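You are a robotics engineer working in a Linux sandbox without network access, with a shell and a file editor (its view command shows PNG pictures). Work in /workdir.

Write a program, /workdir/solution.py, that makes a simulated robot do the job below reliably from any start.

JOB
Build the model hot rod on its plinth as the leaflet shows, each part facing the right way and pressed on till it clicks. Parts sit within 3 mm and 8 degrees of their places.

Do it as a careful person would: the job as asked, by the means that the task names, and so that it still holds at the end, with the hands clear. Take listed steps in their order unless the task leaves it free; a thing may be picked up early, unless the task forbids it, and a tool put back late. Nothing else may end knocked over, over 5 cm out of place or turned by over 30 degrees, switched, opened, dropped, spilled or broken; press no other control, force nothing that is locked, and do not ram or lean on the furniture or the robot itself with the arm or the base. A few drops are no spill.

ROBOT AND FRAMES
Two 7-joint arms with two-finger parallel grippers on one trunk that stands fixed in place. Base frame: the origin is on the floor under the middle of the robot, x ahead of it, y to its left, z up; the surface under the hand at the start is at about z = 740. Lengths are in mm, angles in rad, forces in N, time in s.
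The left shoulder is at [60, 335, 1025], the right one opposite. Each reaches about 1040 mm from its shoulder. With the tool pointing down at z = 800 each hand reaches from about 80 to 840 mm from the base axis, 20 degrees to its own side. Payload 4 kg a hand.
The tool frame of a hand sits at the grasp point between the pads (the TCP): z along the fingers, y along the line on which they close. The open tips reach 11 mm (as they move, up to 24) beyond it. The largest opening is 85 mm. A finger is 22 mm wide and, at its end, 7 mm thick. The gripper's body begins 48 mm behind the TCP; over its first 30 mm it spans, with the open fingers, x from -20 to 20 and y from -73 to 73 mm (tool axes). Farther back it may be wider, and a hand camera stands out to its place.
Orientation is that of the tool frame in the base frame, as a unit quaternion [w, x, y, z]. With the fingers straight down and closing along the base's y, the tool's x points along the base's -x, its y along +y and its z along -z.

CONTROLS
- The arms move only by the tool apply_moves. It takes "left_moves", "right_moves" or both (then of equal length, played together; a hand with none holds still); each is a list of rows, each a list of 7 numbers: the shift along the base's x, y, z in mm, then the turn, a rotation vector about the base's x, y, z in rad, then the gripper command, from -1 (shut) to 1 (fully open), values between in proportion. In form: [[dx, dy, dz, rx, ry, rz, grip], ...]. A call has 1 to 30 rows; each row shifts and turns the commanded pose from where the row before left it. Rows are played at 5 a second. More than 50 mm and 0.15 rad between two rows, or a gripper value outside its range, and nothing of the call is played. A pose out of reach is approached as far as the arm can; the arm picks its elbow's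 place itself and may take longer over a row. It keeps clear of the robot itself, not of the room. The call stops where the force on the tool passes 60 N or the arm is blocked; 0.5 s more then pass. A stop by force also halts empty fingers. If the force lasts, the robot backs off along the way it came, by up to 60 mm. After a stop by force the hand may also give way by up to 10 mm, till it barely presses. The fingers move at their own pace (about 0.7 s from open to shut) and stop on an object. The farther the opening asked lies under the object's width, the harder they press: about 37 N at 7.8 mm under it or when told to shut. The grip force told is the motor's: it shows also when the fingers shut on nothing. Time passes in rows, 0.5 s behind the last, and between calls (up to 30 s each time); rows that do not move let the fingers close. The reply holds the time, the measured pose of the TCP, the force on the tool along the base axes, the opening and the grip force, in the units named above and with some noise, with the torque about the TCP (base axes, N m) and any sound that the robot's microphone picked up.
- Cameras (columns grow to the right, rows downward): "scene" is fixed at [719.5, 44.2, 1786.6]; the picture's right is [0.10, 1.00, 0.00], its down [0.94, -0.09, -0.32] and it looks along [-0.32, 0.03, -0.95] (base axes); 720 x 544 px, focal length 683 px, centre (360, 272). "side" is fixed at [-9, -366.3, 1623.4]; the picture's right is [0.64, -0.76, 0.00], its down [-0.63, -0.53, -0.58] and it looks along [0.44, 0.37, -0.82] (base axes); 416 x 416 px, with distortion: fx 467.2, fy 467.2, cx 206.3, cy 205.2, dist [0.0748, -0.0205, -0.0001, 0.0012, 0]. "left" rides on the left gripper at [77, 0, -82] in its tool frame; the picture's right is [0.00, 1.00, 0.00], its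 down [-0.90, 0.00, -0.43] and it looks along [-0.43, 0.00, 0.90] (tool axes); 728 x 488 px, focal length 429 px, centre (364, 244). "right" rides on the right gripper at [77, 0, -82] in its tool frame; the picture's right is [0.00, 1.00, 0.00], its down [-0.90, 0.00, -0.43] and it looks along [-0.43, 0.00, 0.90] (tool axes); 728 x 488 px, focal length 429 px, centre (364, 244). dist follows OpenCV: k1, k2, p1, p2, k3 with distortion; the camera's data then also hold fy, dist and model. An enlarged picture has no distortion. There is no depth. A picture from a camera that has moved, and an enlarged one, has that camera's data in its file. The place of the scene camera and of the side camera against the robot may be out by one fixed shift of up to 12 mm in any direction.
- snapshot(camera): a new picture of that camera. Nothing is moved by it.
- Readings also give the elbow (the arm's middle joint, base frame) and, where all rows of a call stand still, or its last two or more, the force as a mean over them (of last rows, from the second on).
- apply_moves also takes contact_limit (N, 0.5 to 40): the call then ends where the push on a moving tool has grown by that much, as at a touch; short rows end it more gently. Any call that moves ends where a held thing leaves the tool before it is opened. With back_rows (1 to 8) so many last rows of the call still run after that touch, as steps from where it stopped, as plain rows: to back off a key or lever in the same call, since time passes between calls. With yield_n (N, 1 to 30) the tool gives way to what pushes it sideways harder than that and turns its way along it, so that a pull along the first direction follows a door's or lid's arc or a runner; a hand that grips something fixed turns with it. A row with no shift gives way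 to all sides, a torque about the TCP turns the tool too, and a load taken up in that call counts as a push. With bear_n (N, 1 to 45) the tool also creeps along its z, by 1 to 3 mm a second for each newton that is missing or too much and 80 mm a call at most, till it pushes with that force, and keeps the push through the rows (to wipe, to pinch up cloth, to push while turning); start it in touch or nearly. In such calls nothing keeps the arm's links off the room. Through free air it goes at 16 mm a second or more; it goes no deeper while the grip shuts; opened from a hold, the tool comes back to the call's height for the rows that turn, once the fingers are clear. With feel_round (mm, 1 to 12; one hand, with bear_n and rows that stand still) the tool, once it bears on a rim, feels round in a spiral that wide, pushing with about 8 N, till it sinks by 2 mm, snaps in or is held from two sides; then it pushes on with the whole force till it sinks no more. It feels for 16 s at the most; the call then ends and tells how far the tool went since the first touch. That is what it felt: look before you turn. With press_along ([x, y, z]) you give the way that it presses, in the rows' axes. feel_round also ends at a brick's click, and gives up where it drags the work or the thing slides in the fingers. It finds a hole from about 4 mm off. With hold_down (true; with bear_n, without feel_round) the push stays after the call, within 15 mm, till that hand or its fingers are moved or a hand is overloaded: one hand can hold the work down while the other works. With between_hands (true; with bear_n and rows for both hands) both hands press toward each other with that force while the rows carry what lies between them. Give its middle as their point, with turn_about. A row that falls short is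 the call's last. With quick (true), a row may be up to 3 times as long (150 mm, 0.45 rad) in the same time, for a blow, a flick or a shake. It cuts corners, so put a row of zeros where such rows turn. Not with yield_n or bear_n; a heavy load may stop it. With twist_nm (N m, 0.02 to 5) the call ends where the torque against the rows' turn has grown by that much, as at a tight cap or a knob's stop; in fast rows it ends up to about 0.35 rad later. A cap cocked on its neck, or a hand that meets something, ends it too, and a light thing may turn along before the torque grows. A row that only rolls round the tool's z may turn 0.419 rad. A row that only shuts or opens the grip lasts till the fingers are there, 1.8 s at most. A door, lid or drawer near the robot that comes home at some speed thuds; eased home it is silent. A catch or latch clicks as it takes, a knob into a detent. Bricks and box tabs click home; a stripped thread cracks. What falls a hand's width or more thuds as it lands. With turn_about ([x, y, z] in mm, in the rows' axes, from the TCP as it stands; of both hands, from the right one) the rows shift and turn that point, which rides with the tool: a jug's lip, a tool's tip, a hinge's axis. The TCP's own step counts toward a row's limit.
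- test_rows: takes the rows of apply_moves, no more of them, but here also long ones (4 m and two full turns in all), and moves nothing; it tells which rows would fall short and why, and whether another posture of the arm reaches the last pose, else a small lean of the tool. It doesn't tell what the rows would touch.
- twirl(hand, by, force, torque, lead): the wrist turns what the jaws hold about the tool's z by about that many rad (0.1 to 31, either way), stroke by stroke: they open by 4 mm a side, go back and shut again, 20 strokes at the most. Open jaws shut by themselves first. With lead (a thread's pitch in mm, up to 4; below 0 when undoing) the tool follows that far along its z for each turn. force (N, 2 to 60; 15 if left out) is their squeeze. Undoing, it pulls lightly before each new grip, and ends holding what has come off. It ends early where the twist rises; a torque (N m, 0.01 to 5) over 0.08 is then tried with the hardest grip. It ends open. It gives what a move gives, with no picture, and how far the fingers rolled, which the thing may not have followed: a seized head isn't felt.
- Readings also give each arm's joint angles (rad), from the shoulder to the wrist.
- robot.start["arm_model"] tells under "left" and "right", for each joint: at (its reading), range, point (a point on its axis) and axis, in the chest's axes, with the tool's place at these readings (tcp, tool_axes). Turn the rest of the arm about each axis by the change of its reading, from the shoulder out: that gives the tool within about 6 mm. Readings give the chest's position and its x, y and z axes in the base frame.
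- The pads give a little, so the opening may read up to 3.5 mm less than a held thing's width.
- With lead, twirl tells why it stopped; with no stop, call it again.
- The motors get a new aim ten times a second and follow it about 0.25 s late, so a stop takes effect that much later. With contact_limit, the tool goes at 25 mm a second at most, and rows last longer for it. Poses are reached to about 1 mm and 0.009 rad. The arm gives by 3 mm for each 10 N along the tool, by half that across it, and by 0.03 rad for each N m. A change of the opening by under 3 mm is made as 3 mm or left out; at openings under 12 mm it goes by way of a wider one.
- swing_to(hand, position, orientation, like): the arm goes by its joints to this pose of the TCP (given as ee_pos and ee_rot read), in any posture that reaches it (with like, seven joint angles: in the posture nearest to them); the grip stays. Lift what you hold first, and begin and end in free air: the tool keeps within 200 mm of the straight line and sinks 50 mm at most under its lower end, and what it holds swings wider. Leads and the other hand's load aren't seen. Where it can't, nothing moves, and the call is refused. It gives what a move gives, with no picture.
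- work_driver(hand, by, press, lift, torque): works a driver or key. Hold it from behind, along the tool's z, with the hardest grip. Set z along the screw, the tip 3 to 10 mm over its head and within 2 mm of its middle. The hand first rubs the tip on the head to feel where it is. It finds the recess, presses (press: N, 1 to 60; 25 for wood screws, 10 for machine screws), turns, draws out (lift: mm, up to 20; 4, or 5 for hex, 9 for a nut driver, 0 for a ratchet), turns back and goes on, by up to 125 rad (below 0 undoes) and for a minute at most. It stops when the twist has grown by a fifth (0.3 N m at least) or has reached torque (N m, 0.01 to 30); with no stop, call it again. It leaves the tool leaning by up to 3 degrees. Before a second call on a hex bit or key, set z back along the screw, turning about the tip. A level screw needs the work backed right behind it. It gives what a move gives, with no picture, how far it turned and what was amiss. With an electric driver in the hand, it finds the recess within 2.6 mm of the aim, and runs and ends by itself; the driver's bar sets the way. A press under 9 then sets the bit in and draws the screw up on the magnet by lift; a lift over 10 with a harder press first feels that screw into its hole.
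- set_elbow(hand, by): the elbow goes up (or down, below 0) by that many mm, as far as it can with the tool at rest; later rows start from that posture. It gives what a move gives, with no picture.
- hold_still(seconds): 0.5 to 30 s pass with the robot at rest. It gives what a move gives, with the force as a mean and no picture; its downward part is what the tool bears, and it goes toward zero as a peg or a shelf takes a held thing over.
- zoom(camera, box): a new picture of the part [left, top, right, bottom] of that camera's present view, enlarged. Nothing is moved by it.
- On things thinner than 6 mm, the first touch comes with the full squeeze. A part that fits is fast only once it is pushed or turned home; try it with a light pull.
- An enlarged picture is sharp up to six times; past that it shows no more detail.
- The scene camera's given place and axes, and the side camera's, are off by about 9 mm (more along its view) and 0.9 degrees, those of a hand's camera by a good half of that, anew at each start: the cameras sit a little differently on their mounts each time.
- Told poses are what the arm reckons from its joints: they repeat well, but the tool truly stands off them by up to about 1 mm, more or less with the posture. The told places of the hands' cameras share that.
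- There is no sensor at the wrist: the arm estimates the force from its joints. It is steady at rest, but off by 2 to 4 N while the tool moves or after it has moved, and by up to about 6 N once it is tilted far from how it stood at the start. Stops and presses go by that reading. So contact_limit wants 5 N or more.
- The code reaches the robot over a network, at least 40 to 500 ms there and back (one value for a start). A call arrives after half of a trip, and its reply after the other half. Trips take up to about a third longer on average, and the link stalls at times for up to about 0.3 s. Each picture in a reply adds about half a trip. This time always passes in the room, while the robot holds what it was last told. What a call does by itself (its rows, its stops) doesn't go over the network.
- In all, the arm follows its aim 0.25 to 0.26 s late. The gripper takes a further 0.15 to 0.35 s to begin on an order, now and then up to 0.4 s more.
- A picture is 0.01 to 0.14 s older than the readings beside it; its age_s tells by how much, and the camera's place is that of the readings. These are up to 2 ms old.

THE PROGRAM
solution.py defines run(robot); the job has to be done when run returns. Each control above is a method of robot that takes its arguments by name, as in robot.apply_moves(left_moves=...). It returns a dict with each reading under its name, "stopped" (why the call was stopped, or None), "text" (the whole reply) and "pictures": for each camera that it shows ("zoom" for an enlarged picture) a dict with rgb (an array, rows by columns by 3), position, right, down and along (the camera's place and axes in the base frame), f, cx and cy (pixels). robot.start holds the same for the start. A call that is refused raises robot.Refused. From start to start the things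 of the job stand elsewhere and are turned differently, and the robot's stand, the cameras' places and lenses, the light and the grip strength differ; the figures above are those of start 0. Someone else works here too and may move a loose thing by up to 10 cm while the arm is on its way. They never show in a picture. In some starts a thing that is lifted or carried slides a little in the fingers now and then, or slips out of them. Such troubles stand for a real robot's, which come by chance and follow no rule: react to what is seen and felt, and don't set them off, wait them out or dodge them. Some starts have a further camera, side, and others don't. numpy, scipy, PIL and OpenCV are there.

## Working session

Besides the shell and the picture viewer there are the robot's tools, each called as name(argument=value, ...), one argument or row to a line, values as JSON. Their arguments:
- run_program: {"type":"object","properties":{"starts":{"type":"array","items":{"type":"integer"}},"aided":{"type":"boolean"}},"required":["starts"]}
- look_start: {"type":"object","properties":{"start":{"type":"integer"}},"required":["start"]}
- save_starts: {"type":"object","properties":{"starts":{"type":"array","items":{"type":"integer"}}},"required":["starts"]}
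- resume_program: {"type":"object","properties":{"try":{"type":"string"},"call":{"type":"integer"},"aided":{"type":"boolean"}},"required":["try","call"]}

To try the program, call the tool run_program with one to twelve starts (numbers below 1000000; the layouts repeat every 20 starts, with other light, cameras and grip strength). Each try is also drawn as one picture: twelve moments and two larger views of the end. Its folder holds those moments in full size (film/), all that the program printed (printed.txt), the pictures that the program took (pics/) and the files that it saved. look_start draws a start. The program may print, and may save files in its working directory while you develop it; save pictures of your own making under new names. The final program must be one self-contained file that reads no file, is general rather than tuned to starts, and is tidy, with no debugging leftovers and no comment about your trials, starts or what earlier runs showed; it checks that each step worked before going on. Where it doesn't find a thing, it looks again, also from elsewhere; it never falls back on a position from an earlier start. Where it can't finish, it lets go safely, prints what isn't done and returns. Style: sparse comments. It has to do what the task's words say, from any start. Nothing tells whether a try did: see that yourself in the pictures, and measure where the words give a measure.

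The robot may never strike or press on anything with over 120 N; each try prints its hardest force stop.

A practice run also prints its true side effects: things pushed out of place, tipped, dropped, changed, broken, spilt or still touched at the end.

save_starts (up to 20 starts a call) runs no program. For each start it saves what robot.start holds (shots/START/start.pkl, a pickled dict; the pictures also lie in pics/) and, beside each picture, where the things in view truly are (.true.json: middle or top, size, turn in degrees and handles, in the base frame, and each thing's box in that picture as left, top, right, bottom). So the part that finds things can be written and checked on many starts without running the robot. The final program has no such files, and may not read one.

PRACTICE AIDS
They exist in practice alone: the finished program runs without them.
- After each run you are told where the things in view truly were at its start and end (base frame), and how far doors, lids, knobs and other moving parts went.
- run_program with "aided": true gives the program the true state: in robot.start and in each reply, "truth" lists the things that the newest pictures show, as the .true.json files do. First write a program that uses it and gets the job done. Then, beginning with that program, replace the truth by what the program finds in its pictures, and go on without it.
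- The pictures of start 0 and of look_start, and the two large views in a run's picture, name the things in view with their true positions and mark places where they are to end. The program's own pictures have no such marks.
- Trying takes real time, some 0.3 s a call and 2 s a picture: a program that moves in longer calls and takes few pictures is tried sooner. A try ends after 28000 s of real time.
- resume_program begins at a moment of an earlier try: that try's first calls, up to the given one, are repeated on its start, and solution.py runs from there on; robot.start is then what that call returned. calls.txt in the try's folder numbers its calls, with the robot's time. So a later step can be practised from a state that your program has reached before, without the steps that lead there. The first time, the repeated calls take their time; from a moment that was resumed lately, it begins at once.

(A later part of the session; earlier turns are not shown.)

```bash
cd /workdir; ls; ls src dev; cat dev/dev.py; cat dev/xr.py; cat mk.sh; wc -l src/*.py
```

```text
__pycache__
dev
mk.sh
pics
runs
shots
solution.py
src
start0
dev:
ba.py
cal005.pkl
chassis.pkl
chassis2.pkl
corr0.pkl
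dev.py
from.sh
init0.pkl
lab.pkl
lg.sh
lib.py
models.py
ortho.py
p2.py
p4.py
p5.py
p6.py
pfit.py
raw.py
rec.py
retune.py
routes.py
scene0.pkl
scene1.pkl
scene2.pkl
scene4.pkl
scene6.pkl
scene7.pkl
sf.py
sheet.py
survey_head.py
tune.py
x1.py
x2.py
x3.py
xh.py
xr.py

src:
a_geometry.py
b_kit.py
b_parts.py
c_vision.py
c_zcolour.py
d_gripper.py
e_arm.py
f_hand.py
g_layout.py
g_search.py
h_grasps.py
h_kcell.py
i_survey.py
j_plan.py
k_work.py
l_mount.py
m_run.py


import pickle as _pk, time as _time, os as _os
_REC=[]; _IMS=[]; _T0=_time.time(); _CELL=[None]; _N=[0]
def _fmt(x):
    if isinstance(x,np.ndarray) and x.shape==(4,4): return str(x[:3,3].round(1))+str(np.degrees(turn_vector(x[:3,:3])).round(0))
    if isinstance(x,np.ndarray): return str(x.round(2) if abs(x).max()<3 else x.round(1))
    if isinstance(x,(list,tuple)): return '('+' '.join(map(_fmt,x))+')'
    if isinstance(x,(float,np.floating)): return '%.2f'%x
    return str(x)
def note(*a,show=None):
    c=_CELL[0]; line=' '.join(map(_fmt,a))
    with open('log.txt','a') as f: f.write('%d t%.0f r%.0f v%d '%(_N[0],c.reading['time_s'] if c else 0,_time.time()-_T0,len(_REC))+line+'\n')
    if show is not None:
        with open('fits.pkl','ab') as f: _pk.dump((a[0],[v.number for v in show[0]],next((k.name for k in EASIEST_FIRST if k.shape is show[1]),'car'),show[2],line),f)
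_look=Hand.look
def _rec_look(self,*a,**k):
    v=_look(self,*a,**k); R=v.told[:3,:3]; c=self.cell
    r=dict(tag='',hand=self.name,tool=v.tool,opening=self.opening,corr=self.correction.copy(),time=c.reading['time_s'],wood=self.wood,other=(self.other.T,self.other.opening),
        held=(self.held.kind.name if self.held else None,self.hold),plinth=c.plinth,built=len(c.built),
        pic=dict(rgb=cv2.imencode('.jpg',v.rgb[...,::-1],[1,95])[1],position=v.told[:3,3],right=R[:,0],down=R[:,1],along=R[:,2],f=v.f,cx=v.middle[0]+.5,cy=v.middle[1]+.5))
    with open('views.pkl','ab') as f: _pk.dump(r,f)
    v.number=len(_REC); _REC.append(0)
    return v
Hand.look=_rec_look
class _Counting:
    def __init__(s,r,start=None): s._r=r; s.start=start or r.start; s.Refused=r.Refused
    def __getattr__(s,n):
        f=getattr(s._r,n)
        def g(**k):
            _N[0]+=1
            r=f(**k)
            if r.get('stopped') or r.get('heard'): note('   !',n,str(r.get('stopped'))[:150],r.get('heard') or '')
            return r
        return g
def _state(c):
    st={k:v for k,v in c.robot.start.items() if k!='pictures'}
    st['pictures']={h:dict(c.robot.start['pictures'][h],rgb=np.zeros_like(c.robot.start['pictures'][h]['rgb'])) for h in HANDS}
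    return dict(start=st,n=_N[0],plinth=c.plinth,stand=c.stand,mats=c.mats,boards=[(s is MAT,T) for s,T in c.boards],built=len(c.built),
        parts=[(EASIEST_FIRST.index(p.kind),p.T,p.last_seen,p.sure) for p in c.parts],
        hands={n:(h.correction,h.wood,h.command,c.parts.index(h.held) if h.held else None,h.hold,getattr(h,'width',0)) for n,h in c.hands.items()},reading={k:v for k,v in c.reading.items() if k!='pictures'})
def checkpoint(c,name):
    _pk.dump(_state(c),open(f'state_{name}.pkl','wb')); note('== checkpoint',name)
def restore(robot,path):
    S=_pk.load(open(path,'rb')); now=robot.start
    c=Cell(_Counting(robot,S['start'])); c.reading=now or S['reading']; _N[0]=S['n']; _CELL[0]=c
    c.plinth,c.stand,c.mats=S['plinth'],S['stand'],S['mats']; c.boards=[(MAT if m else RACK,T) for m,T in S['boards']]
    c.built+=[(k.shape,T) for k,T in LEAFLET[:S['built']-1]]; c.car=Assembly(c.built); c.parts=[]; c.clicks=S['built']-1
    for k,T,seen,sure in S['parts']:
        p=Part(EASIEST_FIRST[k]); p.T,p.last_seen,p.sure=T,seen,sure; c.parts.append(p)
    for n,(corr,wood,cmd,held,hold,w) in S['hands'].items():
        h=c.hands[n]; h.correction,h.wood,h.command,h.hold,h.width=corr,wood,cmd,hold,w; h.held=None if held is None else c.parts[held]
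    return c
def fresh(robot):
    c=_CELL[0]=Cell(_Counting(robot)); return c

FROM=None
_run,_survey,_build,_Cell=run,survey,build,Cell
def survey(c):
    if not FROM: _survey(c); checkpoint(c,'m0'); print('unseen',[p.kind.name for p in c.parts if p.T is None])
def build(c,kind,place):
    n=next(i for i,s in enumerate(LEAFLET) if s[1] is place)
    if n>=len(c.built)-1: _build(c,kind,place); checkpoint(c,'m%d'%(n+1))
def run(robot):
    global Cell
    c=restore(robot,FROM) if FROM else fresh(robot)
    Cell=lambda r:c
    _run(robot)
#!/bin/bash
# usage: mk.sh [extra files]
cat /workdir/src/*.py /workdir/dev/dev.py $@ > /workdir/solution.py
python3 -m py_compile /workdir/solution.py
   307 src/a_geometry.py
    36 src/b_kit.py
   112 src/b_parts.py
   219 src/c_vision.py
    52 src/c_zcolour.py
    51 src/d_gripper.py
    63 src/e_arm.py
   279 src/f_hand.py
   127 src/g_layout.py
   183 src/g_search.py
   204 src/h_grasps.py
    75 src/h_kcell.py
   155 src/i_survey.py
   160 src/j_plan.py
   122 src/k_work.py
   150 src/l_mount.py
    99 src/m_run.py
  2394 total
```

```bash
cd /workdir; sed -i 's/x.round(2) if abs(x).max()<3/x.round(2) if x.size and abs(x).max()<3/' dev/dev.py; cat src/f_hand.py src/h_kcell.py
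```

```text
class Trouble(Exception):
    """A step did not go as planned."""


class NoWay(Trouble):
    """An arm cannot get to where it is wanted."""


class Hemmed(NoWay):
    """A part cannot be taken where it lies."""


class Lost(Trouble):
    """A part cannot be found."""


class Unclear(Trouble):
    """A picture does not show how a part is held."""


class Hand:
    """One arm with its gripper and camera."""

    def __init__(self, cell, name):
        self.cell, self.name, self.arm = cell, name, Arm(cell.reading, name)
        self.side = 1 if name == 'left' else -1
        self.correction, self.wood = np.eye(4), None
        self.command = 85.0
        self.held, self.hold, self.width = None, None, 0.0
        self.seeds = np.random.default_rng(1).uniform(self.arm.lower, self.arm.limits, (400, 7))
        self.seeds[:, 1] = abs(self.seeds[:, 1]) * 0.6
        self.seeds[:, 0] *= 0.4
        self.seeds[:, 2] *= 0.5

    @property
    def other(self):
        return self.cell.hands[HANDS[self.side > 0]]

    @property
    def T(self):
        return reading_pose(self.cell.reading, self.name)

    @property
    def q(self):
        return np.array(self.cell.reading[self.name + '_joint angles'])

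    @property
    def opening(self):
        return float(np.clip(self.cell.reading[self.name + '_grip_width'], 0, 85))

    @property
    def force(self):
        return np.array(self.cell.reading[self.name + '_ft_force'])

    @property
    def is_empty(self):
        return self.opening < max(self.width - 8, 1.5)

    @property
    def load(self):
        return [(self.held.kind.shape, self.T @ self.hold)] if self.held else []

    @property
    def own_spheres(self):
        """Spheres round the hand and its load, in the tool frame."""
        spheres = hand_spheres(self.opening)
        if self.held:
            shape = self.held.kind.shape
            spheres = np.vstack([spheres, np.r_[apply(self.hold, shape.centre), shape.radius]])
        return spheres

    def spheres(self, q):
        """Centres and radii of spheres round the hand, its load and the arm, for each posture."""
        T, joints, _ = self.arm.forward(q)
        local = self.own_spheres
        links = [joints[:, a] + t * (joints[:, b] - joints[:, a])
                 for a, b, n in ((6, 5, 2), (5, 3, 6), (3, 1, 6)) for t in np.arange(n) / n]
        centres = local[:, :3] @ T[:, :3, :3].transpose(0, 2, 1) + T[:, None, :3, 3]
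        radii = np.r_[local[:, 3], 44, 48, 58, [50] * 5, 66, [52] * 5]
        return np.concatenate([centres, np.stack(links, 1)], 1), radii

    def clearance(self, q, low=False, other_q=None):
        """Room to the things and to the other arm; in low postures the hand itself is among the things."""
        centres, radii = self.spheres(q)
        room = self.cell.room(centres, 30 if low else CLUTTER) - radii
        theirs, their_radii = self.other.spheres(self.other.q if other_q is None else other_q)
        apart = np.linalg.norm(centres[:, :, None] - theirs.reshape(-1, 3), axis=3) - np.tile(their_radii, len(theirs))
        return np.minimum(room[:, -12 if low else 0:].min(1), (apart.min(2) - radii).min(1))

    def strain(self, q):
        """What speaks against a posture: joints near their ends, a straight arm, a low elbow, a long way."""
        elbow = self.arm.forward(q)[1][:, 3]
        return (40 * np.maximum(0.45 - self.arm.margin(q), 0) ** 2 + 3 * np.maximum(0.7 - q[:, 3], 0)
                + np.maximum(1330 - elbow[:, 2], 0) / 120 + np.maximum(230 - self.side * elbow[:, 1], 0) / 80
                + 2 * np.maximum(0.25 - abs(q[:, 5]), 0) + 0.12 * abs(q - self.q).sum(1))

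    def postures(self, goals, seeds=8, room=8, low=False, other_q=None):
        """For each tool pose the easiest clear posture and its strain (inf if there is none)."""
        goals = np.reshape(goals, (-1, 4, 4))
        starts = np.vstack([self.q, self.seeds[:seeds - 1]])
        q, reached = self.arm.solve(np.repeat(goals, seeds, 0), np.tile(starts, (len(goals), 1)), 30, ease=0.35)
        cost = np.full(len(q), np.inf)
        k = np.flatnonzero(reached & (self.arm.margin(q) > 0.08))
        if len(k):
            cost[k] = np.where(self.clearance(q[k], low, other_q) > room, self.strain(q[k]), np.inf)
        best = np.arange(len(goals)) * seeds + cost.reshape(-1, seeds).argmin(1)
        return q[best], cost[best]

    def above(self, tools):
        """The tool poses, each raised into free air."""
        local, raised, lifts = self.own_spheres, np.array(tools), np.arange(0, 260, 10)
        centres = local[:, :3] @ raised[:, :3, :3].transpose(0, 2, 1) + raised[:, None, :3, 3]
        free = (self.cell.room(centres + lifts[:, None, None, None] * Z) - local[:, 3]).min(2) > 12
        raised[:, 2, 3] += lifts[np.where(free.any(0), free.argmax(0), -1)]
        return raised

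    def access(self, tools, backs, other_q=None):
        """For tool poses among the things: postures in free air and down there, and their strain."""
        low, strain = self.postures(tools, low=True, other_q=other_q)
        entries = np.array(tools)
        entries[:, :3, 3] += backs
        high, reached = self.arm.solve(self.above(entries), low)
        reached &= (self.arm.margin(high) > 0.08) & (self.clearance(high, other_q=other_q) > 6)
        return high, low, np.where(reached & (abs(high - low).max(1) < 1), strain, np.inf)

    def is_clear(self, a, b, room):
        """Whether the swing between two postures keeps its distance, less so near its ends."""
        q = np.linspace(a, b, int(abs(b - a).max() / 0.05) + 3)
        found = self.clearance(q)
        tool = self.spheres(q)[0][:, :2].mean(1)
        allowed = [found[k] - 3 + 0.15 * np.linalg.norm(tool - tool[k], axis=1) for k in (0, -1)]
        return bool((found >= np.minimum(room, np.minimum(*allowed))).all())

    def detours(self, ends):
        """Postures to pass through: the ends drawn back in several ways, and others at random."""
        ways = np.array([(-30, 0, 70), (-80, 0, 150), (0, 120, 30), (-120, 100, 220), (-60, 260, 120)]) * (1, self.side, 1)
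        goals = np.array([shifted(T, way) for T in self.arm.forward(ends)[0] for way in ways])
        drawn, reached = self.arm.solve(goals, np.repeat(ends, len(ways), 0))
        scatter = np.random.default_rng(0).normal(size=(50, 7)) * np.linspace(0.3, 1, 50)[:, None]
        others = ends.mean(0) + scatter * [0.6, 0.5, 0.6, 0.5, 1, 1, 0.5]
        return np.vstack([drawn[reached], np.clip(others, self.arm.lower + 0.2, self.arm.limits - 0.2)])

    def route(self, goal, room=25):
        """Postures that lead to the goal, the goal last."""
        ends = np.array([self.q, goal])
        if self.is_clear(*ends, room):
            return [goal]
        vias = self.detours(ends)
        stops, clear = np.vstack([ends, vias[self.clearance(vias) > room]]), set()
        lengths = np.linalg.norm((stops[:, None] - stops) * [1, 1, 1, 1, 0.6, 0.6, 0.3], axis=2) + 0.2
        while (after := dijkstra(lengths, indices=1, return_predecessors=True)[1])[0] >= 0:
            path = [0]
            while path[-1] != 1 and ((leg := (path[-1], after[path[-1]])) in clear or self.is_clear(*stops[list(leg)], room)):
                clear.add(leg)
                path.append(leg[1])
            if path[-1] == 1:
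                return stops[path[1:]]
            lengths[leg] = lengths[leg[::-1]] = 0
        raise NoWay(f'no clear way for the {self.name} arm')

    def swing(self, goal, splits=2):
        T = self.arm.forward(goal)[0][0]
        path = self.arm.forward(np.linspace(self.q, goal, 9))[0][:, :3, 3]
        if splits == 0 or np.linalg.norm(path - np.linspace(path[0], path[-1], 9), axis=1).max() < 60:
            x, y, z, w = Rotation.from_matrix(T[:3, :3]).as_quat()
            try:
                return self.cell.call('swing_to', hand=self.name, position=T[:3, 3].tolist(),
                                      orientation=[w, x, y, z], like=goal.tolist())
            except self.cell.robot.Refused as refusal:
                if splits == 0:
                    raise NoWay(f'swing refused: {refusal}')
        self.swing((self.q + goal) / 2, splits - 1)
        return self.swing(goal, splits - 1)

    def travel(self, goal):
        """Goes to a posture through free air."""
        for stop in self.route(goal):
            reply = self.swing(stop)
            if reply['stopped']:
                raise Trouble(f'the {self.name} arm was stopped: {reply["stopped"]}')

    def rows(self, shift, twist=np.zeros(3), step=30.0, count=1):
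        n = int(max(count, np.ceil(np.linalg.norm(shift) / step), np.ceil(np.linalg.norm(twist) / 0.12)))
        return [(np.r_[shift, twist] / n).tolist() + [self.command / 42.5 - 1]] * n

    def play(self, rows, **options):
        while True:
            reply = self.cell.call('apply_moves', **{self.name + '_moves': rows[:30]}, **options)
            rows = rows[30:]
            if reply['stopped'] or not rows:
                return reply

    def move(self, T, step=30.0, **options):
        """Goes to a tool pose in a straight line."""
        now = self.T
        twist = turn_vector(T[:3, :3] @ now[:3, :3].T)
        return self.play(self.rows(T[:3, 3] - now[:3, 3], twist, step), **options)

    def glide(self, T, touch=None):
        """A straight move that has to arrive; with touch it gives up at that much contact."""
        reply = self.move(T, **({'contact_limit': touch} if touch else {}))
        if reply['stopped'] or gap(self.T, T)[0] > 4:
            raise Trouble(f'the {self.name} hand did not get through: {reply["stopped"] or "out of reach"}')

    def shift(self, by, step=30.0, **options):
        return self.play(self.rows(np.asarray(by, float), step=step), **options)

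    def feed(self, goal, way, force):
        """Moves along a way toward a pose till the push reaches a force; gives how far short of it the hand stays."""
        unloaded = self.force
        self.shift(((goal[:3, 3] - self.T[:3, 3]) @ way + 1) * way, step=1.0, contact_limit=6)
        for _ in range(25):
            short = (goal[:3, 3] - self.T[:3, 3]) @ way
            if short < 1.2 or (unloaded - self.force) @ way > force:
                break
            self.shift(1.8 * way, step=0.9)
        note('fed', short, self.T[:3, 3] - goal[:3, 3], self.force)
        return short

    def withdraw(self):
        """Rises into free air; an empty hand first backs out along its fingers."""
        if not self.held and self.above([self.T])[0, 2, 3] > self.T[2, 3] + 15:
            self.move(self.T @ pose(-40 * Z), step=10.0)
        self.move(self.above([self.T])[0])

    def set_opening(self, opening):
        self.command = float(np.clip(opening, 0, 85))
        return self.play(self.rows(np.zeros(3), count=3))

    def zoom(self, point, radius, tiles):
        """The view round a point, put together from tiles x tiles enlarged pictures."""
        wide = self.cell.robot.start['pictures'][self.name]
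        size = np.array(wide['rgb'].shape[1::-1])
        q = apply(inverse(self.T @ CAMERA @ self.correction), point)
        eighths = np.clip(np.ceil(16 * wide['f'] * radius / q[2] / size[1] / tiles), 1, 8 // tiles)
        tile = (size * eighths / 8).astype(int)
        middle = wide['f'] * q[:2] / q[2] + [wide['cx'], wide['cy']]
        corner = np.clip(middle - tile * tiles / 2, 0, size - tile * tiles).astype(int)
        boxes = [[np.r_[corner + tile * (i, j), corner + tile * (i + 1, j + 1)].tolist() for i in range(tiles)]
                 for j in range(tiles)]
        grid = [[self.cell.robot.zoom(camera=self.name, box=b)['pictures']['zoom'] for b in row] for row in boxes]
        return grid[0][0] if tiles == 1 else dict(grid[0][0], rgb=stitched([[p['rgb'] for p in row] for row in grid]))

    def look(self, point=None, radius=None, tiles=1, settle=True):
        """A picture from this hand: the whole view, or enlarged round a point."""
        if settle:
            self.cell.call('hold_still', seconds=0.5)
        if point is None:
            picture = self.cell.robot.snapshot(camera=self.name)['pictures'][self.name]
        else:
            picture = self.zoom(point, radius, tiles)
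        view = View(picture, self.correction)
        view.hand, view.tool = self, self.T
        view.blockers = [(fingers(round(self.opening)), self.T), (gripper(round(self.other.opening)), self.other.T)]
        return view

    def go_any(self, goals):
        """Travels to the easiest of these tool poses, if there is one."""
        q, cost = self.postures(np.array(goals), seeds=5, room=25)
        for k in np.argsort(cost)[:3]:
            if cost[k] < 9:
                try:
                    self.travel(q[k])
                    return True
                except NoWay:
                    continue
        return False

    def go_view(self, point, direction, distance, rolls=(0, 0.4, -0.4, np.pi), high=0.1):
        """Takes the camera to where it sees the point along the direction, high in its picture."""
        eye, axes = point - distance * unit(direction), frame(direction, X)
        return self.go_any([pose(eye, axes @ turn(roll * Z) @ turn(-high * X)) @ inverse(CAMERA) for roll in rolls])

    def park(self):
        place = np.array([300, 450 * self.side, 1030])
        if np.linalg.norm(self.T[:3, 3] - place) > 20:
            self.go_any([pose(place, turn(a * Z) @ DOWN) for a in np.arange(8) * np.pi / 4])


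# ---------------------------------------------------------------- the work cell

CLUTTER = 75
CAR_ZONE = Solid([box(135, 62, (0, 118))])
STAND_ZONE = Shape([('any', np.vstack([box((-3, 400), 212, (0, 8)), box((153, 400), 212, (260, 270))]))], step=10)
ANY_STAND = Solid([box((530, 1100), (-450, 550), (TABLE, TABLE + 275))])


class Part:
    """A loose part; its pose is None while it is not known."""

    def __init__(self, kind):
        self.kind, self.T, self.last_seen = kind, None, None
        self.sure = self.given_up = False
        self.routes, self.rests = None, []

    @property
    def centre(self):
        return apply(self.T, self.kind.shape.centre)


class Cell:
    """The robot, and what is known of the things on the table."""

    def __init__(self, robot):
        self.robot, self.reading = robot, robot.start
        self.clicks, self.popped = 0, False
        self.hands = {name: Hand(self, name) for name in HANDS}
        self.plinth = self.stand = None
        self.mats, self.boards = {}, []
        self.parts = [Part(kind) for kind, _ in LEAFLET]
        self.built, self.car = [(CHASSIS, np.eye(4))], CHASSIS

    def call(self, control, **arguments):
        self.reading = getattr(self.robot, control)(**arguments)
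        heard = str(self.reading.get('heard'))
        self.clicks += heard.count('snap') - heard.count('pop')
        self.popped |= 'pop' in heard
        return self.reading

    @property
    def has_clicked(self):
        """Whether the part in hand and all before it have clicked on."""
        return self.clicks >= len(self.built)

    def room(self, points, clutter=CLUTTER):
        """Distance from the space that the things on the table may take up."""
        zones = [(ANY_STAND, np.eye(4)) if self.stand is None else (STAND_ZONE, self.stand)]
        if len(self.built) > 5:
            zones.append((CAR_ZONE, self.plinth))
        flat = points.reshape(-1, 3)
        apart = [flat[:, 2] - TABLE - clutter] + [zone.distance(apply(inverse(T), flat)) for zone, T in zones]
        return np.min(apart, 0).reshape(points.shape[:-1])

    def loose(self, without=None):
        return [(part.kind.shape, part.T) for part in self.parts if part.T is not None and part is not without]

    def fixtures(self):
        return [(STAND_ZONE, self.stand)] + [(shape, self.plinth @ place) for shape, place in self.built]

    def things(self, without=None):
        return self.boards + self.fixtures() + self.loose(without)

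    def floor_at(self, point, margin=25):
        """The height of the floor at a point, counting the boards that reach well beyond it."""
        on_board = any((abs(apply(inverse(T), point)[:2]) < shape.high[:2] - margin).all() for shape, T in self.boards)
        return TABLE + BOARD * on_board

    def add_to_car(self, part, place):
        self.parts.remove(part)
        self.clicks, self.popped = len(self.built), False
        self.built.append((part.kind.shape, place))
        self.car = Assembly(self.built)
```

```bash
cd /workdir; cat src/k_work.py src/l_mount.py src/m_run.py
```

```text
# ---------------------------------------------------------------- handling the parts

def examine(cell, hand, part, tool):
    """Takes the part's pose afresh from two places over the coming grasp."""
    kind, views = part.kind, []
    hover = hand.T
    for side in (1, -1):
        hand.move(hand.above([hover @ pose((-15, 40 * side, 0))])[0])
        views.append(hand.look(part.centre, kind.shape.radius + 14).behind(cell.fixtures() + cell.loose(part)))
    lowest = apply(part.T, kind.shape.corners)[:, 2].min()
    floors = [TABLE, TABLE + BOARD] + [lowest] * int(lowest > TABLE + BOARD + 4)
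    spots = [part.centre[:2], *likely_spots(views, kind, part.centre[:2], (27, 27), 1)]
    found = sightings(views, kind, spots, floors, [part.T])
    favour = 1.12 if part.sure else 1.03
    _, quality, T = max(found, key=lambda f: f[0] * (favour if kind.same(f[2], part.T, 8, 0.5) else 1))
    note('examine', kind.name, quality, gap(T, part.T, kind.shape.centre), [round(f[0]) for f in found], show=(views, kind.shape, T))
    part.last_seen = part.centre
    if quality < 0.3:
        part.T = None
        raise Trouble(f'the {kind.name} is not where it was')
    part.T = T


def take(cell, hand, part, place, aside):
    """Picks the part up; gives the way to let it go on the table, or None if it can go onto the car."""
    hand.other.park()
    part.routes, looked = Routes(cell, hand, part, place), None
    for _ in range(4):
        tool, width, release = plan_pick(cell, hand, part, aside)
        if looked is not None and np.less(gap(looked, tool), (25, 0.3)).all():
            break
        hand.travel(hand.access(tool[None], along_tool(tool))[0][0])
        hand.command = 85
        examine(cell, hand, part, tool)
        looked = tool
    else:
        raise Trouble(f'the pictures of the {part.kind.name} disagree')
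    near = shifted(tool, 0.7 * along_tool(tool))
    hand.command = min(max(width + SPARE, 15), 85)
    hand.glide(hand.above([shifted(tool, along_tool(tool))])[0])
    hand.glide(near, touch=10)
    hand.move(near)
    hand.glide(tool, touch=8)
    hold = inverse(hand.T) @ part.T
    hand.set_opening(0)
    note('grip', hand.opening, width, cell.reading[hand.name + '_grip_force'], hand.force)
    part.sure = False
    if not max(width - 5.5, 1.5) < hand.opening < width + 3:
        hand.set_opening(min(max(width, hand.opening) + SPARE, 85))
        raise Trouble(f'the {part.kind.name} is not in the grip')
    part.last_seen, part.T = part.centre, None
    hand.held, hand.hold, hand.width = part, hold, width
    hand.glide(shifted(hand.T, 25 * Z))
    hand.glide(hand.above([hand.T])[0])
    return release


def check_hold(hand):
    """Finds how the part sits in the fingers now, and gives the view that shows it."""
    shape, T, R = hand.held.kind.shape, hand.T @ hand.hold, hand.T[:3, :3]
    if hand.is_empty:
        raise Trouble(f'the {hand.held.kind.name} has slipped out')
    views = [hand.look(apply(T, shape.centre), shape.radius + 10)]
    snug, loose = springs((0.8, 0.6, 0.8), (0.03, 0.04, 0.03), R), springs((6, 1, 6), (0.05, 0.3, 0.05), R)
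    found = [fit(views, shape, T, (2, 1, 0.6), snug), fit(views, shape, T, (5, 2, 1, 0.6), loose, starts=60)]
    supports = [edge_support(views, shape, found[0])[0], edge_support(views, shape, found[1])[0] - 0.03]
    if max(supports) < 0.45:
        for dx, dz, angle in itertools.product((-6, 0, 6), (-5, 0, 5, 10), (-0.7, -0.35, 0, 0.35, 0.7)):
            start = nudged(T, np.r_[R @ (dx, 0, dz), angle * R[:, 1]], apply(hand.T, 10 * Z))
            found.append(fit(views, shape, start, (4, 2, 1), loose, every=2))
            supports.append(edge_support(views, shape, found[-1])[0] - 0.06)
    best = found[np.argmax(supports)]
    note('hold', supports[:2], max(supports), (apply(best, shape.centre) - apply(T, shape.centre)) @ R,
         np.degrees(turn_vector(best[:3, :3] @ T[:3, :3].T)) @ R, show=(views, shape, best))
    if max(supports) < 0.3:
        raise Unclear(f'the {hand.held.kind.name} is not to be made out in the grip')
    hand.hold = inverse(hand.T) @ best
    return views[0]


def let_go(hand, T):
    """Opens the fingers and leaves the part at T."""
    part = hand.held
    hand.set_opening(min(max(hand.opening, hand.width) + SPARE - 1, 85))
    hand.held, part.T, part.last_seen = None, T, apply(T, part.kind.shape.centre)
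    hand.withdraw()


def choose_spot(cell, hand, release):
    """A spot for the held part, to lie in the way given if its hold allows that, or at last just as it hangs."""
    part, grasps, grip = hand.held, hand.held.kind.grasps, inverse(hand.hold)
    costs = np.array([floor_cost((T @ grip)[None], hand.width - 1, -0.8)[0] + cost + part.routes.to_go[rest] - 8 * (k == release)
                      for k, (rest, T, cost) in enumerate(grasps.releases)])
    hanging = resting(part.kind.shape, DOWN @ hand.hold[:3, :3])
    hanging[2, 3] += max(tip_reach(hand.width) + 2 - (hanging @ grip)[2, 3], 0)
    ways = [grasps.releases[k][:2] for k in np.argsort(costs)[:np.isfinite(costs).sum()]]
    for rest, T in ways + [(np.argmax([T[2, :3] @ hanging[2, :3] for T in grasps.rests]), hanging)]:
        if spot := find_spot(cell, hand, part, grip, hand.width, rest, T):
            return rest, spot[0] @ T, spot[0] @ grasps.rests[rest], spot[1]
    raise NoWay(f'no place for the {part.kind.name}')


def put_down(cell, hand, release=None):
    part = hand.held
    for _ in range(3):
        rest, T, at_rest, posture = choose_spot(cell, hand, release)
        planned = T @ inverse(hand.hold)
        hand.travel(posture)
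        try:
            check_hold(hand)
            part.sure = True
        except Unclear:
            part.sure = False
        tool = T @ inverse(hand.hold)
        if np.less(gap(tool, planned), (2, 0.06)).all():
            break
    hand.glide(shifted(tool, (6 if part.sure else 30) * Z), touch=10)
    hand.feed(shifted(tool, -2 * Z), -Z, 3)
    let_go(hand, at_rest)
    part.rests.append(rest)


# ---------------------------------------------------------------- putting the parts on

STIFFNESS, ENTRY = 1.9, 9.0


def seat_pose(cell, hand, place, out=0.0):
    """The tool's pose at which the held part stands so far out from its place."""
    return cell.plinth @ place @ pose(out * Z) @ inverse(hand.hold)


def sight(cell, hand, play):
    """Takes the hold and the car's pose afresh from where the hand is; tells whether the car is there."""
    views = [view.behind(hand.load) for view in (check_hold(hand), hand.look(settle=False))]
    return refit_car(cell, views, (2, 1, 0.6) if play < 3 else (7, 3, 1.5, 0.8), play)


def bring_over(cell, hand, place):
    """Carries the held part over its place; gives the postures that the arm will need from there."""
    kind = hand.held.kind
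    hand.other.park()
    for _ in range(4):
        seat = seat_pose(cell, hand, place)
        high, low, strain = hand.access(seat[None], (kind.depth + ENTRY) * (cell.plinth @ place)[:3, 2])
        if not np.isfinite(strain[0]):
            raise NoWay(f'the place of the {kind.name} is out of reach')
        hand.travel(high[0])
        if not sight(cell, hand, 8):
            search_for_car(cell, hand)
        elif np.less(gap(seat, seat_pose(cell, hand, place)), (5, 0.1)).all():
            return np.linspace(high[0], low[0], 3)
    raise Trouble('the car does not stay in its place')


def is_on_peg(cell, hand, place):
    """Whether the held part has clicked on, or is seen to be well down its peg or axle."""
    if cell.has_clicked:
        return True
    seen = sight(cell, hand, 5)
    off = inverse(cell.plinth @ place) @ hand.T @ hand.hold
    note('on peg?', off[:3, 3], np.degrees(np.arccos(off[2, 2])))
    return seen and np.hypot(*off[:2, 3]) < 2.2 and off[2, 3] < 4 and off[2, 2] > np.cos(0.17)


def engage(cell, hand, place):
    """Slides the held part onto its peg or axle and presses it as far as the grip allows; tells whether it is on."""
    kind = hand.held.kind
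    if not sight(cell, hand, 2):
        raise Trouble('the car is not to be made out')
    seat, way = seat_pose(cell, hand, place), -(cell.plinth @ place)[:3, 2]
    if tightest(seat, hand.width, cell.things())[0] < 0.3:
        raise Trouble(f'the fingers have no room to put the {kind.name} on')
    for out in (6, 4, 2):
        hand.move(shifted(seat, -(kind.depth + out) * way))
    note('off', hand.T[:3, 3] - seat[:3, 3] + (kind.depth + 2) * way, hand.force, 'tilt', np.degrees(tilt_of(seat)))
    unloaded = hand.force
    if hand.feed(seat, way, 9) > 3:
        hand.play(hand.rows(np.zeros(3), count=3), bear_n=12, feel_round=3, press_along=way.tolist())
        note('FELT', kind.name, hand.T[:3, 3] - seat[:3, 3], hand.force)
        if not is_on_peg(cell, hand, place):
            return False
    press(cell, hand, way, unloaded, 30)
    return is_on_peg(cell, hand, place)


def press(cell, hand, way, unloaded, most):
    """Pushes harder step by step till there is a click or the push grows no more, then eases off."""
    pushes, wanted = [], min(cell.clicks + 1, len(cell.built))
    while len(pushes) < 14 and cell.clicks < wanted:
        hand.shift(2.2 * way, step=0.75)
        pushes.append((unloaded - hand.force) @ way)
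        if pushes[-1] > most or (len(pushes) > 3 and pushes[-1] - pushes[-3] < 1.5):
            break
    note('press', np.array(pushes), hand.force, hand.opening)
    hand.shift(-max((unloaded - hand.force) @ way - 4, 0) / STIFFNESS * way, step=2.0)


def touch(hand, tool, way):
    """Sets the shut fingers lightly against the car; gives the force that the hand read before."""
    hand.glide(shifted(tool, -12 * way), touch=10)
    hand.move(shifted(tool, -8 * way))
    unloaded = hand.force
    if hand.feed(tool, way, 5) > 6:
        raise Trouble(f'something is in the way of the {hand.name} hand')
    return unloaded


def hold_down(cell, worker, tool, postures):
    helper = worker.other
    tool, postures = plan_hold_down(cell, worker, tool, postures)
    helper.set_opening(0)
    helper.travel(postures[0])
    touch(helper, tool, -Z)
    helper.play(helper.rows(np.zeros(3), count=8), bear_n=38, press_along=[0, 0, -1], hold_down=True)
    if helper.force[2] < 20:
        raise Trouble('the chassis is not held down')


def press_home(cell, hand, kind, place):
    """Presses a part that sits on its peg with the shut fingers: their tips, or for a wheel their sides."""
    crown, way = apply(cell.plinth @ place, kind.crown), -(cell.plinth @ place)[:3, 2]
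    if kind.round:
        beside = crown - 11 * way + (tip_reach(0) - 7) * Z
        options = [(0, pose(beside, frame(-Z, side * np.cross(way, Z)))) for side in (1, -1)]
    else:
        options = [(8 * lean ** 2, T) for T, lean in fingertip_poses(cell, crown, (0.2, 0.4))]
    hand.other.park()
    tool, postures = plan_press(hand, options, way, cell.things())
    hand.set_opening(0)
    hand.travel(postures[0])
    if kind.round:
        hold_down(cell, hand, tool, postures)
    press(cell, hand, way, touch(hand, tool, way), 36)
    hand.withdraw()
    hand.other.withdraw()


def mount(cell, hand, place):
    kind = hand.held.kind
    postures, entry = bring_over(cell, hand, place), kind.depth + ENTRY
    if kind.round:
        hold_down(cell, hand, seat_pose(cell, hand, place), postures)
    hand.glide(hand.above([seat_pose(cell, hand, place, entry)])[0])
    for _ in range(3):
        hand.glide(seat_pose(cell, hand, place, entry), touch=10)
        if engage(cell, hand, place):
            let_go(hand, cell.plinth @ place)
            hand.other.withdraw()
            return
        hand.shift(entry * (cell.plinth @ place)[:3, 2], step=5.0)
    raise Trouble(f'the {kind.name} does not go onto its peg')


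def secure(cell, hand, part, place):
    """Sees to it that the part has clicked on and sits in its place, and that none has popped out again."""
    kind = part.kind
    earlier = sorted(LEAFLET[:len(cell.built) - 1], key=lambda step: gap(step[1], place)[0])
    for suspect in [(kind, place)] + earlier * cell.popped:
        if not cell.has_clicked:
            with suppress(NoWay):
                press_home(cell, hand, *suspect)
    views = [hand.look(part.centre, kind.shape.radius + 15).behind(cell.fixtures())]
    T = fit(views, kind.shape, part.T, (3, 1.5, 0.8), springs(2, 0.1))
    in_place = judge(views, kind.shape, T)[1] > 0.3 and kind.same(T, part.T, 2.0, 0.07)
    note('MOUNTED', kind.name, cell.has_clicked, judge(views, kind.shape, T)[1], inverse(part.T) @ T, show=(views, kind.shape, T))
    if not (cell.has_clicked or in_place):
        part.T = None
        raise Trouble(f'the {kind.name} has not clicked on')
    cell.add_to_car(part, place)


# ---------------------------------------------------------------- the job

def hands_for(cell, part):
    """Both hands, the one on the part's side first."""
    return sorted(cell.hands.values(), key=lambda hand: -hand.side * (part.centre[1] - cell.plinth[1, 3] / 2))


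def take_any(cell, parts, aside=False):
    """Takes one of these parts with either hand; gives the hand and the way to let go, or None."""
    for rank, part in itertools.product((0, 1), parts):
        hand = hands_for(cell, part)[rank]
        place = next(place for kind, place in LEAFLET[len(cell.built) - 1:] if kind is part.kind)
        try:
            return hand, take(cell, hand, part, place, aside)
        except NoWay as trouble:
            note('noway', trouble)
    return None


def advance(cell, kind, place):
    """Brings a part of this kind one move nearer to its place; tells whether it is on."""
    for part in cell.parts:
        if part.T is None and not part.given_up:
            search_for(cell, part)
    parts = [part for part in cell.parts if part.kind is kind]
    if all(part.T is None for part in parts) and not search_for(cell, parts[0]):
        raise Lost(f'the {kind.name} is nowhere to be seen')
    parts = [part for part in parts if part.T is not None]
    if taken := take_any(cell, parts):
        hand, release = taken
        if release is None:
            part = hand.held
            mount(cell, hand, place)
            secure(cell, hand, part, place)
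            return True
    else:
        others = [part for part in cell.parts if part.T is not None and part is not parts[0]]
        others.sort(key=lambda part: np.linalg.norm(part.centre - parts[0].centre) - part.kind.shape.radius)
        taken = take_any(cell, others[:3], aside=True)
        if not taken:
            raise Hemmed(f'no way to take the {kind.name}')
    put_down(cell, *taken)
    return False


def recover(cell):
    """Brings both hands back into free air, and puts down what they still hold."""
    cell.call('hold_still', seconds=1.0)
    for hand in sorted(cell.hands.values(), key=lambda hand: not hand.held):
        if hand.held and hand.is_empty:
            hand.held.last_seen, hand.held = hand.T[:3, 3], None
        hand.withdraw()
    for hand in cell.hands.values():
        if hand.held:
            hand.other.park()
            put_down(cell, hand)


def build(cell, kind, place):
    upset = False
    for _ in range(16):
        try:
            if upset:
                recover(cell)
                upset = False
            if advance(cell, kind, place):
                return
        except Lost:
            raise
        except (Trouble, cell.robot.Refused) as trouble:
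            note('TROUBLE', trouble)
            upset = True
    raise Trouble(f'the {kind.name} could not be put on')


def leave(cell):
    """Lets go of what is still held, and takes both hands out of the way."""
    with suppress(Trouble, cell.robot.Refused):
        recover(cell)
    for hand in cell.hands.values():
        with suppress(Trouble, cell.robot.Refused):
            if hand.held:
                hand.shift((TABLE - hand.T[2, 3]) * Z, step=5.0, contact_limit=6)
                let_go(hand, hand.T @ hand.hold)
            hand.park()


def run(robot):
    cell = Cell(robot)
    try:
        survey(cell)
        for kind, place in LEAFLET:
            build(cell, kind, place)
        print('The hot rod is built.')
    except (Trouble, robot.Refused) as trouble:
        print(f'Not done, because {trouble}. Still to go on:', ', '.join(part.kind.name for part in cell.parts))
    leave(cell)
```

```bash
cd /workdir; cat dev/lg.sh; W=170 dev/lg.sh 023_start2 'TROUBLE|MOUNTED|FELT|on peg|noway|pop|snap|press' | head -60
```

```text
#!/bin/bash
# usage: lg.sh run [pattern]
grep -v 'the force on the tool changed by as much' /workdir/runs/$1*/log.txt | sed 's/  */ /g; s/\[ /[/g; s/\. / /g; s/\.\]/]/g' | cut -c1-${W:-200} | grep -E "${2:-.}"
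145 t313 r187 v26 press plan 4.80 2.50 17.21
169 t357 r217 v28 ! apply_moves None snap
169 t359 r217 v28 press [15.5 17.7] [2.3 16.7 0.1] 39.10
177 t370 r223 v29 MOUNTED narrow wheel True 0.94 [0 0 0.4][-0 0 0]
199 t415 r246 v33 press plan 5.76 2.80 17.18
227 t467 r275 v35 press [10.4 11.5 1.4 3.9] [-2.6 -4.4 3.2] 39.10
231 t470 r278 v37 on peg? [1 0.1 -11 ] 0.53
236 t476 r282 v39 TROUBLE the car is not to be made out
293 t590 r348 v49 press plan 4.55 5.64 17.18
314 t631 r381 v51 press [8.3 10.1 3.1 5.6] [-1.3 -5.4 -0.3] 39.10
318 t634 r385 v53 on peg? [-0.8 0.9 -5.7] 1.05
326 t652 r393 v53 press plan 0 0.09 0.00
328 t656 r395 v53 press plan 4.62 7.32 17.18
345 t693 r413 v53 press [-0.3 -1.1 0.9 4.7 7.6 10.1 -0 ] [-0.9 -1.3 -0.8] 0.00
352 t702 r418 v54 MOUNTED narrow wheel False 0.07 [0.3 -0 -0.3][0 -2 -0]
352 t702 r418 v54 TROUBLE the narrow wheel has not clicked on
```

```bash
cd /workdir; W=150 dev/lg.sh 023_start4 'TROUBLE|MOUNTED|FELT|on peg|noway|pop|snap|press' | head -90
```

```text
148 t286 r188 v26 press plan 2.78 1.17 31.53
169 t320 r212 v28 ! apply_moves None snap
169 t321 r212 v28 press [9 11.7 14.4 15.7] [-14.4 5.8 2.5] 39.20
177 t332 r218 v29 MOUNTED narrow wheel True 0.95 [0.1 0 0.2][0 0 0]
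202 t374 r239 v33 press plan 6.10 2.24 31.44
225 t417 r264 v35 ! apply_moves None snap
225 t418 r264 v35 press [7.5 10.5 13.5 12.9] [14.9 -2.9 -3.7] 39.20
233 t429 r269 v36 MOUNTED narrow wheel True 0.92 [0.1 -0.3 -0.2][-0 0 0]
255 t472 r288 v40 press plan 3.96 1.87 31.52
276 t512 r315 v42 FELT wide wheel [-2.12 -0.45 1.09] [-1.1 -0.5 1.6]
279 t514 r317 v44 on peg? [0.91 -0.3 2.79] 1.10
284 t520 r321 v44 ! apply_moves None snap
284 t521 r321 v44 press [4.6 7.6 10.4 13.5 15.4] [-14.2 -3.2 6.1] 49.00
292 t532 r326 v45 MOUNTED wide wheel True 0.90 [0.2 -0.1 1.3][0 1 0]
324 t595 r353 v51 press plan 5.02 3.53 31.50
325 t598 r355 v51 TROUBLE no clear way for the left arm
358 t650 r390 v56 press plan 6.52 3.47 45.76
381 t699 r420 v58 ! apply_moves None snap
381 t700 r420 v58 press [11.6 15.2] [16.1 2.9 -3.4] 49.00
389 t711 r427 v59 MOUNTED wide wheel True 0.97 [0.1 -0.2 0.1][0 -0 0]
424 t786 r462 v65 FELT engine block [-1.66 1.84 2.08] [0.7 0.7 3.7]
427 t788 r464 v67 on peg? [0.8 0.8 4 ] 2.79
440 t811 r477 v69 FELT engine block [0.5 5.8 2.8] [1.3 -1.5 0.8]
443 t812 r479 v71 on peg? [0.96 0.51 2.45] 1.72
448 t819 r482 v71 ! apply_moves None snap
448 t820 r482 v71 press [6.7 10.8 14 16.5 20.7] [-0.7 3.5 17.4] 42.10
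455 t829 r485 v72 MOUNTED engine block True 0.84 [0.3 0.1 0.2][-0 1 -0]
517 t946 r536 v81 ! apply_moves None snap
517 t947 r536 v81 press [2.5 6.1 9.9 13.2 16.7 20 ] [-1.6 3.9 19.4] 31.30
524 t956 r539 v82 MOUNTED exhaust True 0.55 [-0.1 0.1 0.1][1 0 0]
557 t1011 r563 v88 ! apply_moves None snap
557 t1012 r563 v88 press [6.2 10.1 14.2 17.7] [-0.7 4.1 16.6] 31.30
564 t1021 r567 v89 MOUNTED exhaust True 0.88 [0 0.2 0.1][0 -0 0]
578 t1057 r584 v91 TROUBLE the blower is not in the grip
597 t1087 r596 v95 TROUBLE the blower is not where it was
661 t1207 r647 v105 ! apply_moves None snap
661 t1208 r647 v105 press [5.5 9.1 13 16.8 19.8] [-1.1 5.6 18.4] 20.20
668 t1216 r651 v106 MOUNTED blower True 0.73 [-0.1 -0.1 -0.1][-1 -0 0]
701 t1282 r692 v112 FELT air scoop [-3 6.5 1 ] [0.3 1.6 -1 ]
704 t1283 r695 v114 on peg? [1.2 -0.42 0.98] 1.60
709 t1290 r700 v114 ! apply_moves None snap
709 t1291 r700 v114 press [5.3 9.1 12.5 16.2 18.6] [-1.9 5.4 14.6] 28.10
716 t1300 r705 v115 MOUNTED air scoop True 0.79 [0.8 -0 0.1][-0 0 -0]
912 t1702 r932 v146 TROUBLE the fingers have no room to put the headlamp bar on
959 t1784 r981 v153 FELT headlamp bar [-2.8 -5.3 -2.9] [1 1 -1.4]
962 t1785 r985 v155 on peg? [2 2.1 6.9] 21.34
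966 t1792 r989 v156 TROUBLE the headlamp bar is not to be made out in the grip
1007 t1865 r1033 v160 TROUBLE the headlamp bar is not to be made out in the grip
1056 t1949 r1087 v167 press [8 11.1 13.5 16.3 19.9 22.1 21.5 22.1] [-3.9 2.2 19.7] 57.60
1060 t1952 r1092 v169 on peg? [-0.94 -0.15 -0.7 ] 5.34
1064 t1959 r1095 v169 press plan 0.00 0.99 0.01
1074 t1980 r1107 v169 ! apply_moves None snap
1074 t1981 r1107 v169 press [4.3 8 11.6 15 19 ] [-2.4 6.2 18.6] 0.00
1080 t1988 r1111 v170 MOUNTED headlamp bar True 0.69 [-0.8 -0.3 0.2][-0 1 0]
1140 t2110 r1195 v179 FELT radiator [-0.95 1.49 -0.23] [0.4 0.9 -0.5]
1143 t2111 r1199 v181 on peg? [22.7 1 3.2] 43.94
1156 t2135 r1218 v183 FELT radiator [-3.2 3 4 ] [-0.7 0.2 -0.4]
1159 t2136 r1222 v185 on peg? [0.13 0.42 2.87] 1.50
1168 t2150 r1233 v185 press [4.5 9.1 13.7 17.7 21.6 23.5 27.4 29.3 32.5] [-4.8 8.6 31.9] 33.80
1172 t2153 r1239 v187 on peg? [-2.6 0.5 4.5] 3.04
1177 t2158 r1245 v189 TROUBLE the fingers have no room to put the radiator on
1234 t2265 r1315 v197 FELT radiator [4.5 2.4 0.2] [1.6 -0.2 0.8]
1237 t2267 r1319 v199 on peg? [-24.8 1 17.5] 41.77
1242 t2273 r1326 v201 TROUBLE the car is not to be made out
1334 t2420 r1424 v215 FELT radiator [-0.47 -1.57 -0.63] [0.4 2.9 0.2]
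1337 t2421 r1428 v217 on peg? [-29.5 0.1 14.4] 43.02
1342 t2427 r1434 v219 TROUBLE the car is not to be made out
1429 t2562 r1523 v231 ! apply_moves None snap
1429 t2564 r1523 v231 press [5.3 9.2 13.2 17 21.3] [-2.4 5.8 19.9] 33.80
1436 t2572 r1528 v232 MOUNTED radiator True 0.67 [-0.1 -0 -0 ][0 0 0]
1474 t2640 r1571 v238 ! apply_moves None snap
1474 t2641 r1571 v238 press [5.2 7.1 10.7 14.1 17.5 19.3] [-3.3 -5.6 21.4] 58.00
1481 t2650 r1576 v239 MOUNTED body True 0.87 [-0.6 -0 -0.1][-1 1 0]
1551 t2774 r1638 v248 ! apply_moves None snap
1551 t2775 r1638 v248 press [12.4 14.8 16.8] [-2.8 1.5 18.2] 22.70
1558 t2784 r1642 v249 MOUNTED steering column True 0.63 [0.3 -0.3 -0 ][-0 -0 0]
1619 t2910 r1721 v258 FELT seat [-0.4 -0.35 1.12] [-2.7 0.3 9.5]
1622 t2912 r1724 v260 on peg? [-0.04 -0.08 1.78] 0.33
1626 t2917 r1728 v260 ! apply_moves None snap
1626 t2918 r1728 v260 press [10.5 13.7 16.7 18.8] [-5.7 -3.2 19.9] 7.90
1633 t2927 r1734 v261 MOUNTED seat True 0.90 [-0.6 -0.1 0 ][-0 1 -1]
1671 t2998 r1776 v267 FELT seat [-2.51 -0.52 -1.13] [2.4 1 2.2]
```

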